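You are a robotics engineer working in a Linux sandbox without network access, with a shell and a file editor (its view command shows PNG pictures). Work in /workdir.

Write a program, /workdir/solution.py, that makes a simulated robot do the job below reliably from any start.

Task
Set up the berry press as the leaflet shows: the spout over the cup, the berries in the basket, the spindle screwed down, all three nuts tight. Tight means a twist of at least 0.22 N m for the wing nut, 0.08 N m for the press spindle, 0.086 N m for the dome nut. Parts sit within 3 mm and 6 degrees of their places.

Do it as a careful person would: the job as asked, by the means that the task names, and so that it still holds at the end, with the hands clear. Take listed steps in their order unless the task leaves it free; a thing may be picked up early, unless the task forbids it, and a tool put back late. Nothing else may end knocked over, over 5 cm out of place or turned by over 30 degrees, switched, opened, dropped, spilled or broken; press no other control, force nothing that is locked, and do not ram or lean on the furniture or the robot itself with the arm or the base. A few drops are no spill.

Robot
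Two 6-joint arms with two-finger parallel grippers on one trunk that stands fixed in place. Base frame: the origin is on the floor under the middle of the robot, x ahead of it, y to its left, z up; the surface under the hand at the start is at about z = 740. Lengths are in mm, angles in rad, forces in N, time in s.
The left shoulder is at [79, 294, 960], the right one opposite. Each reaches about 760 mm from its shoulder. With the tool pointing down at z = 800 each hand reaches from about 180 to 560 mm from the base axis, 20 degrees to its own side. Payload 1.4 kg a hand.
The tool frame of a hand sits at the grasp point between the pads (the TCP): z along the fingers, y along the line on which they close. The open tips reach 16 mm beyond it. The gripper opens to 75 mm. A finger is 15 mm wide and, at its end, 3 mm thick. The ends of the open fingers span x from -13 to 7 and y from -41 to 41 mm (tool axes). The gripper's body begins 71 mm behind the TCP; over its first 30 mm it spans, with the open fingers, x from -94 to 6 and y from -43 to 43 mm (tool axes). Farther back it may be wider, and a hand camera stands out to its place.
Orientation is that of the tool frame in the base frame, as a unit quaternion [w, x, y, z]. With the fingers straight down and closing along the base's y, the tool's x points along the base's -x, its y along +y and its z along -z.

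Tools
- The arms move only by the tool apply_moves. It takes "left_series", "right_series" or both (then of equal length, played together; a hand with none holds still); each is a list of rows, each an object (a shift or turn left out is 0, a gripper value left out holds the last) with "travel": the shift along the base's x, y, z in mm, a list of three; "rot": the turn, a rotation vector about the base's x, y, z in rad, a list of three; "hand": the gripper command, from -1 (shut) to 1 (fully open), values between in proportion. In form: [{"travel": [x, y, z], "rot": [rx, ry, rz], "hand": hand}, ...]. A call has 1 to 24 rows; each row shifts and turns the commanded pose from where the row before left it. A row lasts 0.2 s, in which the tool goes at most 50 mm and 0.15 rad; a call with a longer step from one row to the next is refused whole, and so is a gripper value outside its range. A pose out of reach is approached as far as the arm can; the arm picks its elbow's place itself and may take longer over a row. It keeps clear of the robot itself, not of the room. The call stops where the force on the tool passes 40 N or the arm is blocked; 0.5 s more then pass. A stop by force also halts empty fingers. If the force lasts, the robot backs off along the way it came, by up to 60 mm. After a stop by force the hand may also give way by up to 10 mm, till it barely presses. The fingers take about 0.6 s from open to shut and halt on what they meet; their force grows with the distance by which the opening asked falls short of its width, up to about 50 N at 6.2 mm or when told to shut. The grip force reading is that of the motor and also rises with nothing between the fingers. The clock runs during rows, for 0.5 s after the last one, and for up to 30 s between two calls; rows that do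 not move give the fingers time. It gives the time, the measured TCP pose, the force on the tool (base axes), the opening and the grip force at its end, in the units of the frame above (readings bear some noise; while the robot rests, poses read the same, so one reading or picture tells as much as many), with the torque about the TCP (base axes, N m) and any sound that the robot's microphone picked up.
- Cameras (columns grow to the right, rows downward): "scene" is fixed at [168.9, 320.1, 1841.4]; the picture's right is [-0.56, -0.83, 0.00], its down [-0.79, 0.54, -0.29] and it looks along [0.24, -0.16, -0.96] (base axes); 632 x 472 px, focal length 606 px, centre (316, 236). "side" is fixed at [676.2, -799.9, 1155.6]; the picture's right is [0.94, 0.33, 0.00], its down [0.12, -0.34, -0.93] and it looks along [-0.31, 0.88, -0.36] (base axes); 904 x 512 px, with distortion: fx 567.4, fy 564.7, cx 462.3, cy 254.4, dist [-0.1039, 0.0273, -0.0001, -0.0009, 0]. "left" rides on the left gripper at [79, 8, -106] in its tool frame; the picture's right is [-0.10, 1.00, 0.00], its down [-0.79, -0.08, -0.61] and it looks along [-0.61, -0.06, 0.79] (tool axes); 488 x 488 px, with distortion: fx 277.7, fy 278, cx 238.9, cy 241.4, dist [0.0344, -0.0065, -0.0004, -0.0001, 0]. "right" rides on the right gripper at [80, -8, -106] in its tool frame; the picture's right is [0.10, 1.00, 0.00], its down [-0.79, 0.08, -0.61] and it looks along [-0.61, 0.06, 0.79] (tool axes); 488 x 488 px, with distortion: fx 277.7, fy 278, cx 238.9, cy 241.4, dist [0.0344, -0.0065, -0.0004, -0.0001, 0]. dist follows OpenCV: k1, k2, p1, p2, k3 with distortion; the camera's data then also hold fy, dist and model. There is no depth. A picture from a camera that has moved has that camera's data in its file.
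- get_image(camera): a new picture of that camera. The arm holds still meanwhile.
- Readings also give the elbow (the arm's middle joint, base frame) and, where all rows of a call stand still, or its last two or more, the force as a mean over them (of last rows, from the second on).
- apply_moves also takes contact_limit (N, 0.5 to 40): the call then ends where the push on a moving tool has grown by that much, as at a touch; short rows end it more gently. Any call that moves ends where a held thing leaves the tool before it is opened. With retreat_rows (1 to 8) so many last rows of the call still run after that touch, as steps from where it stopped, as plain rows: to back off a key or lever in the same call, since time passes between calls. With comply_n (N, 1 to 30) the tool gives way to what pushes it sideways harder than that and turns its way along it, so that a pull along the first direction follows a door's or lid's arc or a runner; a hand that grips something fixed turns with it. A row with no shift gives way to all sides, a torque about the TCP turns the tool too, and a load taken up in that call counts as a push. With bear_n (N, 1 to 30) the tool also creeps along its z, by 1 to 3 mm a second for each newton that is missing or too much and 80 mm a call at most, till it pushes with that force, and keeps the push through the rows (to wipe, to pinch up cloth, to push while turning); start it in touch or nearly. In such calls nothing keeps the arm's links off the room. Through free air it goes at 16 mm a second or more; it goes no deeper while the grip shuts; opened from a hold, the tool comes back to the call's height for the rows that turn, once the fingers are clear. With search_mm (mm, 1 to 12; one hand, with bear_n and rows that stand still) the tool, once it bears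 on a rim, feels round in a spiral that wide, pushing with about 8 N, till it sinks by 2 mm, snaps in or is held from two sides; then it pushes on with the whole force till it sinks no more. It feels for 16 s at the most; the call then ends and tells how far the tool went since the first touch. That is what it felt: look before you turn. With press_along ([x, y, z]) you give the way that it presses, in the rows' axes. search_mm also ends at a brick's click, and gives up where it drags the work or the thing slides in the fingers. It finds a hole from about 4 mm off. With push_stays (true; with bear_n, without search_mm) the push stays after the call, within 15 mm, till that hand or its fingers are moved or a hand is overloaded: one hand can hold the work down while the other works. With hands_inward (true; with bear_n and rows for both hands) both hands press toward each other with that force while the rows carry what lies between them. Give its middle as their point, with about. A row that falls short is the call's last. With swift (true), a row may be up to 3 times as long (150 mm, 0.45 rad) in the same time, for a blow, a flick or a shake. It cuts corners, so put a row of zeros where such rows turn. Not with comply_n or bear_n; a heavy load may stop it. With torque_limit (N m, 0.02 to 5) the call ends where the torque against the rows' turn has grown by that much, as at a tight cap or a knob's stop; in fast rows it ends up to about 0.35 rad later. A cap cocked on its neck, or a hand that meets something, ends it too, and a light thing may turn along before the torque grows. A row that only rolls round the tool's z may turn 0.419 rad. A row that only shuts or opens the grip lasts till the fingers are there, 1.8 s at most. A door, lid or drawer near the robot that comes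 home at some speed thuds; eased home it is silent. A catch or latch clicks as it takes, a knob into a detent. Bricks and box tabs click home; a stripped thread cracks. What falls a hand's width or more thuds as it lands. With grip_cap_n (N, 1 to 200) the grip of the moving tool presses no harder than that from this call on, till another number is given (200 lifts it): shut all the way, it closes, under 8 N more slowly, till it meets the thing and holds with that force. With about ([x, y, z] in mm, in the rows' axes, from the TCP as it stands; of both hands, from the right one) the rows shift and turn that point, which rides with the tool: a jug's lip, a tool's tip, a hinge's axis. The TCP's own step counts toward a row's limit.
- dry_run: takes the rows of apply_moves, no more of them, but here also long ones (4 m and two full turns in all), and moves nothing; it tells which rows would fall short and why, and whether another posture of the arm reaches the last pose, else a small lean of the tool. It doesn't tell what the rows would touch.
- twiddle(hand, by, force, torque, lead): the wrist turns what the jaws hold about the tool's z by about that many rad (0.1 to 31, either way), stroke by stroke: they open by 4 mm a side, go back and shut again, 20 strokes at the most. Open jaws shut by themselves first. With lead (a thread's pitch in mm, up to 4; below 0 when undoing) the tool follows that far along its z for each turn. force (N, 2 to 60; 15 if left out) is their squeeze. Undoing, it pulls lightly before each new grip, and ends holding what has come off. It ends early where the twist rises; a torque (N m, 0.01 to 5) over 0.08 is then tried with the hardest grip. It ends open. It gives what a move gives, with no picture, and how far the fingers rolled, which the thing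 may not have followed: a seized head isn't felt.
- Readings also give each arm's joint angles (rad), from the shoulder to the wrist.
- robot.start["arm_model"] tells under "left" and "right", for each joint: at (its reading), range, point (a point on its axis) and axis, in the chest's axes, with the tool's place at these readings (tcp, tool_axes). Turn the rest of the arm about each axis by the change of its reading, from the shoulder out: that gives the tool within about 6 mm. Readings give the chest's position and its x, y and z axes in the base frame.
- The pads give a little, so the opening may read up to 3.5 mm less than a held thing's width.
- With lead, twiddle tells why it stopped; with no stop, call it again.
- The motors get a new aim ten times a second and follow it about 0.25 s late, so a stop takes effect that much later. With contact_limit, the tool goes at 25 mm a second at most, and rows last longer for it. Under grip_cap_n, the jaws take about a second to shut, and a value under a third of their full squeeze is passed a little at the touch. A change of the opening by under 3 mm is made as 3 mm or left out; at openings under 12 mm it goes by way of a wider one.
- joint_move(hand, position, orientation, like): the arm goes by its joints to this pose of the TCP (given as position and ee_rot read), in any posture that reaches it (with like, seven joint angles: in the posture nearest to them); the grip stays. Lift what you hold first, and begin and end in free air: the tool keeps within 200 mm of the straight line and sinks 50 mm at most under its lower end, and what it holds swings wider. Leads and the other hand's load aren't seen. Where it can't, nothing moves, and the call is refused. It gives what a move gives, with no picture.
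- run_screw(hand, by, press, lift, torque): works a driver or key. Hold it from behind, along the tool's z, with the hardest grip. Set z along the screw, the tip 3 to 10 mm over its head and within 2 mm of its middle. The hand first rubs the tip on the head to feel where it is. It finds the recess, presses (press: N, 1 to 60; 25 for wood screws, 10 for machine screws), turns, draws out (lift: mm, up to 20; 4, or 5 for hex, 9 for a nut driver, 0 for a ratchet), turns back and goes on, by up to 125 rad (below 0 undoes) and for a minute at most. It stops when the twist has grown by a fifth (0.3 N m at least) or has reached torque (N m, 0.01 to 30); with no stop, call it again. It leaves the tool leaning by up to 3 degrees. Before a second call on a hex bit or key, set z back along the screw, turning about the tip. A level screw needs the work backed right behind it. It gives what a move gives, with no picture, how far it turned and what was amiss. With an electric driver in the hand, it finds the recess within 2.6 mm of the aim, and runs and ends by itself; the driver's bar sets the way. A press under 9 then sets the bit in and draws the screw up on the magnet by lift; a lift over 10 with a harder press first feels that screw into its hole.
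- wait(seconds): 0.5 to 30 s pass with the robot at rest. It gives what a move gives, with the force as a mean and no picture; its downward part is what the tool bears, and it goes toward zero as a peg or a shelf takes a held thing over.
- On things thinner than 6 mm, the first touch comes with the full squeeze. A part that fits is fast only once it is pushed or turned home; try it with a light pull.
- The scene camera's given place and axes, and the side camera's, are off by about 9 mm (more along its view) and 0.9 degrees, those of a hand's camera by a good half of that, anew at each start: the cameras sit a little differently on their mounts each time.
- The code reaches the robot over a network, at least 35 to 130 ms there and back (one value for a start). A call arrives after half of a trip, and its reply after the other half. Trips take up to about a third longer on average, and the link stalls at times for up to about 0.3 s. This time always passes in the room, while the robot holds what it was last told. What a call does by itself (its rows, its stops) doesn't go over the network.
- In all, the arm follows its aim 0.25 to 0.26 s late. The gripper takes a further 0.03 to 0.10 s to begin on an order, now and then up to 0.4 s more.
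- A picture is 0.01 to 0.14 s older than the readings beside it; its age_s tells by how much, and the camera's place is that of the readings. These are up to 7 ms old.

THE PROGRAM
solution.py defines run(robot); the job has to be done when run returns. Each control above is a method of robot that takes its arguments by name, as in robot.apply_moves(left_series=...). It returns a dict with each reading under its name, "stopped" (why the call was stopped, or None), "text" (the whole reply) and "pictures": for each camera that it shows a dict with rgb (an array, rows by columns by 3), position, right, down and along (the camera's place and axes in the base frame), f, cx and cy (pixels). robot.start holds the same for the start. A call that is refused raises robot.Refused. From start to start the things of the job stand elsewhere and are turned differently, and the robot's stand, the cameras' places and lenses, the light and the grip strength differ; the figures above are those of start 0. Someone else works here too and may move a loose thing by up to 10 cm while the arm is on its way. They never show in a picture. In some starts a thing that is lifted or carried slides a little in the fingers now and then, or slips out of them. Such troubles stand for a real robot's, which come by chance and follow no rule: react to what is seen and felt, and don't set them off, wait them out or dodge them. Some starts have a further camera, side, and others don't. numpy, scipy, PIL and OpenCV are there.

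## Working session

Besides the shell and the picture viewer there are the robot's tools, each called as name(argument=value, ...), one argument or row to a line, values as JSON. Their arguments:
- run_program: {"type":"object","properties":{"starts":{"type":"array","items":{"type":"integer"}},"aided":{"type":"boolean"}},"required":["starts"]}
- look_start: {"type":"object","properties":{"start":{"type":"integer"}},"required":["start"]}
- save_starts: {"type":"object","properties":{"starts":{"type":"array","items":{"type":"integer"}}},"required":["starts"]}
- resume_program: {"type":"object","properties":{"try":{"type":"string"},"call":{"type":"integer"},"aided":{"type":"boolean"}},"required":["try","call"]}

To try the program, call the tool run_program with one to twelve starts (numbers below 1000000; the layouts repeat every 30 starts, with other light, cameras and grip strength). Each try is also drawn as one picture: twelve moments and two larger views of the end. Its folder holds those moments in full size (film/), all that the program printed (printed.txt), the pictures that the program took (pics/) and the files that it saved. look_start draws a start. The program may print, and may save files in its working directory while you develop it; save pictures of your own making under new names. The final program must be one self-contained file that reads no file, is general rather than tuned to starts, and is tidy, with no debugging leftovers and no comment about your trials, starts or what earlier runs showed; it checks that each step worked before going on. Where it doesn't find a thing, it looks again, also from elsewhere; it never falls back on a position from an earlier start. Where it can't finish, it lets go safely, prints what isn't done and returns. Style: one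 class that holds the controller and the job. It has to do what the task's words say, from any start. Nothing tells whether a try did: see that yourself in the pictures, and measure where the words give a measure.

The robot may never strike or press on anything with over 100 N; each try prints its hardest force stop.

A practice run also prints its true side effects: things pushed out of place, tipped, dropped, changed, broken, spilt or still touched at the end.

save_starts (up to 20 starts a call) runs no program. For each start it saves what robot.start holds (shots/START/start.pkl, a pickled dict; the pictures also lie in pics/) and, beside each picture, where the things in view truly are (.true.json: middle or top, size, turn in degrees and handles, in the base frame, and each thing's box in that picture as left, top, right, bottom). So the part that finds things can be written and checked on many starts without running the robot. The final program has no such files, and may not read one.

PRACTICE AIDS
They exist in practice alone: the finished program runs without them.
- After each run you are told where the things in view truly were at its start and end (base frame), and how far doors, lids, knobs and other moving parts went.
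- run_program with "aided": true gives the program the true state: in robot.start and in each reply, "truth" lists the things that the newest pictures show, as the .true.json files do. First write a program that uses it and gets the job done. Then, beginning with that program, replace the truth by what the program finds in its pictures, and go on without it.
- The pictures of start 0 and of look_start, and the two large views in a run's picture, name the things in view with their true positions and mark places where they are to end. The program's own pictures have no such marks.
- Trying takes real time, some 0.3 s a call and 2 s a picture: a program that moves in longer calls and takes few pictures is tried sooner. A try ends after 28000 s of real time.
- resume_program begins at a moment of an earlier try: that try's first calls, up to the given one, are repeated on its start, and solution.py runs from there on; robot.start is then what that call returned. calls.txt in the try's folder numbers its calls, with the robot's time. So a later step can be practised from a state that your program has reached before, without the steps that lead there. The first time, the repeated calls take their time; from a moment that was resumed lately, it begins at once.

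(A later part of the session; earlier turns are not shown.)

```bash
cd /workdir && ls -la . src dev tmp | head -120
```

```text
.:
total 104
drwxr-xr-x  9 agent agent  4096 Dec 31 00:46 .
drwxr-xr-x 22 root  root   4096 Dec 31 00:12 ..
drwxr-xr-x  3 agent agent  4096 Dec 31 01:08 dev
drwxr-xr-x  2 agent agent  4096 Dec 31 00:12 pics
drwxr-xr-x 18 agent agent  4096 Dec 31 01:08 runs
drwxr-xr-x 32 agent agent  4096 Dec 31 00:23 shots
-rw-r--r--  1 agent agent 62869 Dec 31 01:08 solution.py
drwxr-xr-x  2 agent agent  4096 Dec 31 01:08 src
drwxr-xr-x  3 agent agent  4096 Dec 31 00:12 start0
drwxr-xr-x  3 agent agent  4096 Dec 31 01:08 tmp

dev:
total 140
drwxr-xr-x 3 agent agent  4096 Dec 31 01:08 .
drwxr-xr-x 9 agent agent  4096 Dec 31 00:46 ..
drwxr-xr-x 2 agent agent  4096 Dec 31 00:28 __pycache__
-rw-r--r-- 1 agent agent   372 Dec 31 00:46 build.py
-rw-r--r-- 1 agent agent  3973 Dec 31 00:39 cal_finger.py
-rw-r--r-- 1 agent agent  1975 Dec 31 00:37 cal_frame.py
-rw-r--r-- 1 agent agent  4622 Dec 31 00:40 cal_parts.py
-rw-r--r-- 1 agent agent 56178 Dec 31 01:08 core.py
-rw-r--r-- 1 agent agent  3010 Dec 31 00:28 ex.py
-rw-r--r-- 1 agent agent 10496 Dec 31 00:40 geo.py
-rw-r--r-- 1 agent agent  4725 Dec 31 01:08 hooks.py
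-rw-r--r-- 1 agent agent  1200 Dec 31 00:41 mount.py
-rw-r--r-- 1 agent agent   512 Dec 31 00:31 sheet.py
-rw-r--r-- 1 agent agent  1964 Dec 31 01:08 t_a.py
-rw-r--r-- 1 agent agent  3100 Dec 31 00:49 t_drag.py
-rw-r--r-- 1 agent agent  1341 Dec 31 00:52 t_drag2.py
-rw-r--r-- 1 agent agent  1844 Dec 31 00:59 t_sysid.py
-rw-r--r-- 1 agent agent  1266 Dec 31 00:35 vis.py

src:
total 72
drwxr-xr-x 2 agent agent  4096 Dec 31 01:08 .
drwxr-xr-x 9 agent agent  4096 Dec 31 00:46 ..
-rw-r--r-- 1 agent agent  7773 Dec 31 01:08 p1_geometry.py
-rw-r--r-- 1 agent agent  7587 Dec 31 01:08 p2_models.py
-rw-r--r-- 1 agent agent  7481 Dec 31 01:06 p3_vision.py
-rw-r--r-- 1 agent agent  6034 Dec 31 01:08 p4_arm.py
-rw-r--r-- 1 agent agent 10429 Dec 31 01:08 p5_control.py
-rw-r--r-- 1 agent agent 10670 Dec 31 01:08 p6_plan.py
-rw-r--r-- 1 agent agent  6204 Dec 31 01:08 p7_handle.py

tmp:
total 21544
drwxr-xr-x 3 agent agent    4096 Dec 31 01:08 .
drwxr-xr-x 9 agent agent    4096 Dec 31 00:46 ..
-rw-r--r-- 1 agent agent  138035 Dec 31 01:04 a.jpg
-rw-r--r-- 1 agent agent 2653263 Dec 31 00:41 a.png
-rw-r--r-- 1 agent agent 2120274 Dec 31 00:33 b.png
-rw-r--r-- 1 agent agent 2896907 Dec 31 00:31 c.png
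-rw-r--r-- 1 agent agent     622 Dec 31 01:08 dry.py
-rw-r--r-- 1 agent agent     852 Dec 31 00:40 finger_cal.pkl
-rw-r--r-- 1 agent agent    4739 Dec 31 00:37 frame_cal.pkl
-rw-r--r-- 1 agent agent  214566 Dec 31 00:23 lay.png
-rw-r--r-- 1 agent agent    1646 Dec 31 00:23 lay.py
-rw-r--r-- 1 agent agent    2095 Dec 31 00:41 parts_cal.pkl
-rw-r--r-- 1 agent agent 2789679 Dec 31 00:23 sc0.png
-rw-r--r-- 1 agent agent 2802646 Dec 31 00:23 sc1.png
-rw-r--r-- 1 agent agent 2889755 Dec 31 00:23 sc2.png
-rw-r--r-- 1 agent agent 2817500 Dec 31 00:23 sc3.png
-rw-r--r-- 1 agent agent 2672518 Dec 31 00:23 sc4.png
-rw-r--r-- 1 agent agent     380 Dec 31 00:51 stiff.py
-rw-r--r-- 1 agent agent    1177 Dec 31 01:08 t1.py
drwxr-xr-x 2 agent agent    4096 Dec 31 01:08 w
```

```bash
cd /workdir && wc -l src/*.py dev/*.py && cat src/p1_geometry.py src/p2_models.py
```

```text
   227 src/p1_geometry.py
   122 src/p2_models.py
   127 src/p3_vision.py
   124 src/p4_arm.py
   205 src/p5_control.py
   177 src/p6_plan.py
   111 src/p7_handle.py
     7 dev/build.py
    59 dev/cal_finger.py
    27 dev/cal_frame.py
    64 dev/cal_parts.py
  1093 dev/core.py
    67 dev/ex.py
   175 dev/geo.py
    74 dev/hooks.py
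    20 dev/mount.py
     9 dev/sheet.py
    28 dev/t_a.py
    45 dev/t_drag.py
    22 dev/t_drag2.py
    31 dev/t_sysid.py
    24 dev/vis.py
  2838 total
"""Sets up the berry press as its leaflet shows.

Every part is found by fitting its known edges to the pictures. The same fits calibrate the
hand cameras and the arms' joint readings, and steer each part onto its seat. The frame is
drawn within reach first, and parts that no hand can take straight to it are handed on by
way of the table. Lengths are in mm, angles in rad; poses are 4 x 4 matrices.
"""
from collections import namedtuple

import cv2
import numpy as np
from numpy.linalg import inv, norm
from scipy.spatial import ConvexHull

PI = np.pi
DEG = PI / 180
UP = np.array([0.0, 0.0, 1.0])
DOWN = np.diag([-1.0, 1.0, -1.0])
TABLE = 740.0


# ---------------------------------------------------------------- poses

def rot_x(a):
    c, s = np.cos(a), np.sin(a)
    return np.array([[1, 0, 0], [0, c, -s], [0, s, c]])


def rot_y(a):
    c, s = np.cos(a), np.sin(a)
    return np.array([[c, 0, s], [0, 1, 0], [-s, 0, c]])


def rot_z(a):
    c, s = np.cos(a), np.sin(a)
    return np.array([[c, -s, 0], [s, c, 0], [0, 0, 1]])


def rot_exp(vector):
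    return cv2.Rodrigues(np.array(vector, float))[0]


def rot_log(R):
    v = np.array([R[2, 1] - R[1, 2], R[0, 2] - R[2, 0], R[1, 0] - R[0, 1]]) / 2
    s, c = norm(v), (np.trace(R) - 1) / 2
    if s < 1e-6:
        return v if c > 0 else cv2.Rodrigues(np.ascontiguousarray(R))[0].ravel()
    return v * np.arctan2(s, c) / s


def rot_nearest(M):
    u, _, v = np.linalg.svd(M)
    return u @ v


def pose(R=None, p=(0, 0, 0)):
    T = np.eye(4)
    if R is not None:
        T[:3, :3] = R
    T[:3, 3] = p
    return T


def flat(x, y, yaw=0.0, z=TABLE):
    """The pose of something that stands upright."""
    return pose(rot_z(yaw), (x, y, z))


def apply(T, points):
    return np.asarray(points, float) @ T[:3, :3].T + T[:3, 3]


def shifted(T, d):
    T = T.copy()
    T[..., :3, 3] += d
    return T


def nudged(T, x):
    """T shifted by x[:3] and turned by x[3:] about its own origin, along the outer axes."""
    return pose(rot_exp(x[3:]) @ T[:3, :3], T[:3, 3] + x[:3])


def offset(T, T0):
    """The x for which nudged(T0, x) is T."""
    return np.concatenate([T[:3, 3] - T0[:3, 3], rot_log(T[:3, :3] @ T0[:3, :3].T)])


def turned(T, centre, vector):
    R = rot_exp(vector)
    return pose(R @ T[:3, :3], centre + R @ (T[:3, 3] - centre))


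def unit(v):
    return v / max(norm(v), 1e-9)


def wrap(a, period=2 * PI):
    return (a + period / 2) % period - period / 2


def yaw_of(T):
    return np.arctan2(T[1, 0], T[0, 0])


def lean_of(T):
    return np.arccos(np.clip(T[2, 2], -1, 1))


def aim(heading, tilt=0.0, roll=0.0):
    """A tool that points down, leans its tips toward the heading and rolls about itself."""
    return rot_z(heading) @ rot_y(-tilt) @ rot_z(roll) @ DOWN


# ---------------------------------------------------------------- solids with visible edges

class Lathe:
    """A solid of revolution. Its profile is a list of (r, z, weight of the circle there)."""

    def __init__(self, profile, T=None, outline=1.0, step=2.0):
        self.profile = np.array(profile, float)
        self.T = pose() if T is None else T
        self.back = inv(self.T)
        self.outline, self.step = outline, step
        self.circles = [np.zeros((0, 7))]
        for r, z, weight in self.profile:
            if r > 0 and weight > 0:
                n = int(np.clip(2 * PI * r / step, 16, 90))
                c, s = np.cos(np.arange(n) * 2 * PI / n), np.sin(np.arange(n) * 2 * PI / n)
                self.circles.append(np.stack([r * c, r * s, z + 0 * c, -s, c, 0 * c, weight + 0 * c], 1))

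    def edges(self, eye):
        """Rows of point, tangent and weight along the circles and the outline."""
        e = apply(self.back, eye)
        rows = list(self.circles)
        for (r0, z0, _), (r1, z1, _) in zip(self.profile, self.profile[1:]):
            if z1 - z0 > 0.9 and self.outline:
                c = (r0 + (r1 - r0) * (e[2] - z0) / (z1 - z0)) / (np.hypot(e[0], e[1]) + 1e-9)
                for side in (1, -1) if abs(c) < 1 else ():
                    u = rot_z(np.arctan2(e[1], e[0]) + side * np.arccos(c))[:, 0]
                    rows.append(line(u * r0 + z0 * UP, u * r1 + z1 * UP, self.outline, self.step))
        rows = np.vstack(rows)
        return np.hstack([apply(self.T, rows[:, :3]), rows[:, 3:6] @ self.T[:3, :3].T, rows[:, 6:]])

    def hides(self, points, eye):
        points = apply(self.back, points)
        rays = apply(self.back, eye) - points
        length = norm(rays, axis=1)
        (x, y, z), (dx, dy, dz) = points.T, rays.T / length
        hit = np.zeros(len(points), bool)
        with np.errstate(all="ignore"):
            for (r0, z0, _), (r1, z1, _) in zip(self.profile, self.profile[1:]):
                if z0 == z1:
                    t = (z0 - z) / dz
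                    r = np.hypot(x + t * dx, y + t * dy)
                    hit |= (t > 0.3) & (t < length) & ((r - r0) * (r - r1) <= 0)
                    continue
                k = (r1 - r0) / (z1 - z0)
                r, dr = r0 + k * (z - z0), k * dz
                a, b = dx * dx + dy * dy - dr * dr, x * dx + y * dy - r * dr
                root = np.sqrt(b * b - a * (x * x + y * y - r * r))
                for t in ((-b - root) / a, (-b + root) / a):
                    h = z + t * dz
                    hit |= (t > 0.3) & (t < length) & ((h - z0) * (h - z1) <= 0)
        return hit

    def distance(self, points):
        x, y, z = apply(self.back, points).T
        spans = np.diff(self.profile[:, :2], axis=0)
        d = np.stack([np.hypot(x, y), z], 1)[:, None] - self.profile[:-1, :2]
        along = np.clip((d * spans).sum(2) / (spans ** 2).sum(1), 0, 1)
        return norm(d - along[..., None] * spans, axis=2).min(1, initial=1e3)


class Hull:
    """A convex solid, with the rows of its visible edges."""

    def __init__(self, corners, lines=()):
        self.faces = np.unique(ConvexHull(np.array(corners, float)).equations.round(7), axis=0)
        self.rows = np.vstack([np.zeros((0, 7)), *lines])

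    def edges(self, eye):
        return self.rows

    def hides(self, points, eye):
        rays = eye - points
        length = norm(rays, axis=1)
        slope = rays / length[:, None] @ self.faces[:, :3].T + 1e-12
        t = (-0.02 - points @ self.faces[:, :3].T - self.faces[:, 3]) / slope
        leave = np.minimum(np.where(slope > 0, t, 1e9).min(1), length)
        return leave - np.maximum(np.where(slope < 0, t, 0).max(1), 0) > 0.2

    def distance(self, points):
        return (points @ self.faces[:, :3].T + self.faces[:, 3]).max(1)


def line(a, b, weight, step, trim=0.0):
    u, length = unit(b - a), norm(b - a) - 2 * trim
    n = int(length / step + 1.4)
    points = a + (trim + (np.arange(n)[:, None] + 0.5) * length / n) * u
    return np.hstack([points, np.tile([*u, weight], (n, 1))])


def prism(polygon, z0, z1, weights, T=None, step=2.0, trim=0.0):
    """weights: of the lower, the upper and the upright edges."""
    low, high = (apply(pose() if T is None else T, [(x, y, z) for x, y in polygon]) for z in (z0, z1))
    pairs = (zip(low, np.roll(low, 1, 0)), zip(high, np.roll(high, 1, 0)), zip(low, high))
    lines = [line(a, b, w, step, trim) for w, group in zip(weights, pairs) if w for a, b in group]
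    return Hull(np.vstack([low, high]), lines)


def box(x0, x1, y0, y1):
    return [(x0, y0), (x1, y0), (x1, y1), (x0, y1)]


def hidden(solids, points, eye):
    hit = np.zeros(len(points), bool)
    for solid in solids:
        hit |= solid.hides(points, eye)
    return hit



def outside(corners, points):
    """How far points of the plane lie outside the convex outline with these corners."""
    sides = ConvexHull(corners).equations
    return (points @ sides[:, :2].T + sides[:, 2]).max(-1)

# ---------------------------------------------------------------- the parts and the fingers
# Each part has its origin at the middle of its underside. The frame's origin lies under the
# press axis, with the posts along x and the cup toward -y.

POST_X, POST_TOP, SHOULDER, PLATTER, RING_Y = 80.0, 180.6, 152.7, 52.3, -92.8
BASE_PLATE = [(-104.5, 59.7), (-104.5, -60), (-40, -127.5), (40, -127.5), (104.5, -60), (104.5, 59.7)]

SOLIDS = {
    "frame": [
        prism(BASE_PLATE, 3.5, 12, (0.3, 1, 0), step=4, trim=12),
        Lathe([(22.6, 15.5, 0.5), (22.6, 12, 0.3)], pose(p=(0, RING_Y, 0)), 0, 3),
        Lathe([(25, 12, 0), (25, 45.4, 0), (56.7, 45.4, 0.5), (56.7, PLATTER, 1), (0, PLATTER, 0)], outline=0),
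        *[Lathe([(11, 12, 0), (11, 20.6, 0.5), (6.9, 25.4, 0.3), (6.9, SHOULDER, 1), (3.9, SHOULDER, 0.3),
                 (3.9, POST_TOP, 1), (0, POST_TOP, 0)], pose(p=(x, 0, 0)), step=2.5) for x in (-POST_X, POST_X)]],
    "cup": [Lathe([(0, 0, 0), (20.7, 0, 0.5), (22.5, 30.5, 0), (23.9, 31.5, 0.7), (23.9, 33, 0.7),
                   (21.5, 33.1, 1), (18.5, 3, 0.3), (0, 3, 0)])],
    "pan": [
        Lathe([(0, 0, 0), (49.3, 0, 0.5), (50, 20, 1), (46.9, 20, 1), (46.9, 4.2, 0.5), (3.7, 4.2, 0.5),
               (3.7, 11, 1), (0, 11, 0)], step=2.5),
        prism(box(-7.7, 7.7, -81.5, -50), 2, 12, (0.5, 1, 0), step=1.5)],
    "disc": [Lathe([(5.3, 0, 0.3), (26.5, 0, 0.6), (26.5, 9.2, 1), (5.3, 9.2, 1.5), (5.3, 0, 0)])],
    "basket": [Lathe([(27.1, 0, 0.3), (30, 0, 0.6), (30, 67, 1), (27.1, 67, 1), (27.1, 0, 0)])],
    "berries": [Lathe([(0, 0, 0), (19, 0, 0.7), (23, 9, 0), (23, 24, 0), (20, 37, 1), (0, 41, 0)])],
    "plate": [Lathe([(0, 0, 0), (26.5, 0, 0.5), (26.5, 9, 1), (10, 9.9, 0.6), (10, 32, 1), (0, 32, 0)])],
    "yoke": [
        prism(box(-93.7, 93.7, -11.9, 11.9), 0, 15.5, (0.7, 1, 0.5), step=2.5, trim=1),
        Lathe([(11.9, 15.5, 0.6), (11.9, 20.2, 1), (7.4, 20.2, 1), (7.4, 15.5, 0)], step=1.5),
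        *[Lathe([(4.7, 15.6, 1.5)], pose(p=(x, 0, 0))) for x in (-POST_X, POST_X)]],
    "wing": [
        Lathe([(0, 0, 0), (9, 0, 0.7), (9.2, 10.3, 1), (4.4, 10.3, 1), (4.4, 2, 0), (0, 2, 0)], step=1.5),
        *[prism([(8 * s, 2.4), (18.2 * s, 7.6), (20.6 * s, 18.8), (13.5 * s, 21.3), (8.3 * s, 11)], -2, 2,
                (1, 1, 1), pose(rot_x(PI / 2)), 1.5) for s in (-1, 1)]],
    "spindle": [Lathe([(0, 0, 0), (5.3, 0, 1), (6.8, 1.5, 0), (6.8, 44.2, 0.3), (13.1, 44.2, 1), (13.1, 56.1, 1),
                       (3.8, 56.1, 0.3), (3.8, 74, 1), (0, 74, 0)], step=1.5)],
    "handle": [
        Lathe([(4.4, 0, 0.5), (13.9, 0, 1), (13.9, 10, 0.6), (4.4, 10, 1), (4.4, 0, 0)], step=1.5),
        *[Lathe([(3.8, 13, 0), (3.85, 27.1, 0), (5.1, 30.1, 0), (5.1, 36.6, 0), (2.7, 38.5, 0.7), (0, 39, 0)],
                pose(rot_z(k * PI / 2) @ rot_y(PI / 2), (0, 0, 5.2)), step=1.5) for k in range(4)]],
    "dome": [Lathe([(0, 0, 0), (9.5, 0, 1), (9.5, 7.9, 0.5), (9.05, 8.9, 0), (9.05, 12, 0.3), (6.9, 16, 0.3),
                    (4.6, 19.1, 0.3), (0, 19.1, 0)], step=1.2)],
    "leaflet": [prism([(-96, 0), (97, 0), (60, 265), (50, 265)], -210, 210, (1, 1, 1), pose(rot_z(PI / 2) @ rot_x(PI / 2)), 12)],
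    "holder": [Lathe([(0, 0, 0), (28, 0, 0.6), (28, 25.8, 1), (7.8, 25.8, 1), (7.8, 4, 0.2), (0, 4, 0)])],
}

# Sections of a finger in the tool frame: z and thickness at its front, x, y and z of its back edge.
FINGER = [(15, 2.95, 5.1, 0.06, 15), (8, 4.27, -3.5, 0.04, 14.42), (-2, 6.0, -10.56, 0.15, 7.37),
          (-12, 7.85, -16.35, 0.19, 1.09), (-28, 14.51, -24.57, 0.78, -7.79),
          (-44, 21.21, -32.81, 1.35, -16.75), (-56, 26.01, -40.34, 1.82, -25.32)]
RAIL = Hull([(x, y, z) for x in (-94, 9) for y in (-110, 110) for z in (-100, -55)])


def finger_solids(gap, pad=0.0):
    """Both fingers at this opening; with pad, widened by that much to mask what lies near them."""
    solids = []
    for s in (-1, 1):
        cuts = [np.array([(7.09, s * (gap / 2 + thick + pad), z + pad), (xb, s * (gap / 2 + yb - pad), zb + pad),
                          (7.09, s * (gap / 2 + 0.39 - 0.06 * z - pad), z + pad)]) for z, thick, xb, yb, zb in FINGER]
        if pad:
            cuts.append(cuts[-1] + [(0, 0, -2), (-30, 0, -32), (0, 0, -2)])
            solids += [Hull(np.vstack(cuts[:4])), Hull(np.vstack(cuts[3:]))]
            continue
        for a, b in zip(cuts, cuts[1:]):
            lines = [line(p, q, w, 1.5) for p, q, w in zip(a, b, (1, 1, 0.3))]
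            solids.append(Hull(np.vstack([a, b]), lines + [line(a[0], a[2], 3, 1.5)] * (a is cuts[0])))
    return solids



def pinch(point, heading, tilt, depth):
    """The tool's pose that has the middle of the pads at point and the tips depth below it."""
    back = depth if abs(tilt) > 50 * DEG else (depth - 5.25 * abs(np.sin(tilt))) / (np.cos(tilt) + 0.41 * np.sin(tilt))
    R = aim(heading, tilt)
    return pose(R, point - R @ (1.75 - 0.41 * back, 0, 15.3 - back))


Grip = namedtuple("Grip", "turns places depth width spare force weight")
TILTS = np.array([-25, -12, 0, 15, 25, 35, 42, 48]) * DEG
RIM = [(48.5 * rot_z(a)[:, 0] + 14 * UP, a + side) for a in np.arange(-3, 16) * 15 * DEG for side in (PI / 2, -PI / 2)]

# How each part is held: how many turns leave it alike, the points and headings of the pads,
# how far the tips reach below these, its width, the spare opening, the squeeze and its weight.
GRIPS = {
    "cup": Grip(24, [(22 * UP, 0)], 13, 44, 20, 25, 0.5),
    "pan": Grip(1, RIM, 7.5, 3, 22, 200, 1.5),
    "disc": Grip(24, [(5.5 * UP, 0)], 4, 53, 20, 200, 0.2),
    "basket": Grip(24, [(50 * UP, 0)], 13, 60, 15, 25, 0.7),
    "berries": Grip(24, [(29 * UP, 0)], 6, 46, 24, 5, 0.4),
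    "plate": Grip(24, [(23 * UP, 0)], 8, 20, 22, 200, 0.7),
    "yoke": Grip(2, [((x, 0, 9), 0) for x in (0, -30, 30, -60, 60, -84, 84)], 7, 24, 22, 200, 1.5),
    "wing": Grip(2, [(6 * UP, 0)], 4.5, 18.4, 22, 200, 0.2),
    "spindle": Grip(24, [(50 * UP, 0)], 8, 26, 22, 200, 1.0),
    "handle": Grip(4, [(5.5 * UP, PI / 4)], 4, 27.8, 18, 200, 0.5),
    "dome": Grip(24, [(6.5 * UP, 0)], 5, 19, 22, 200, 0.2),
}
RESTS = {"spindle": pose(rot_y(81.6 * DEG), (-37, 0, 6.5))}


class Part:
    """A thing on the table. It lies at spot (x, y, yaw), sits at seat in the frame, or is in a hand."""

    def __init__(self, name, slot):
        self.name, self.kind, self.slot = name, name.split()[0], slot
        self.solids, self.grip = SOLIDS[self.kind], GRIPS.get(self.kind)
        self.rest = RESTS.get(self.kind, pose())
        self.spot = self.seat = None
        self.points = np.vstack([solid.edges(np.array([900.0, 300, 0]))[:, :3] for solid in self.solids])
        self.cloud = self.points[::len(self.points) // 90 + 1]
        self.size = norm(self.points, axis=1).max()
        if self.grip:
            tilts = np.array([-125, -110, -95, -82, -65, -50, 48, 55, 65, 82, 95, 110, 128]) * DEG if self.kind == "spindle" else TILTS
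            grasps = [pinch(np.array(p, float), a, t, self.grip.depth) for p, a in self.grip.places for t in tilts]
            turns = [pose(rot_z(2 * PI * k / self.grip.turns)) for k in range(self.grip.turns)]
            self.grasps = np.array(turns) @ np.array(grasps)[:, None]

    def footprint(self, T):
        """The corners of the outline that the part has from above at the pose T."""
        return cv2.convexHull(apply(T, self.points)[:, :2].astype(np.float32))[:, 0].astype(float)

    def lift(self):
        """How far above its hold the hand hovers on the table."""
        return 45.0 if self.rest[2, 2] < 0.9 else max(45.0, self.points[:, 2].max() - self.grip.places[0][0][2] + 35)
```

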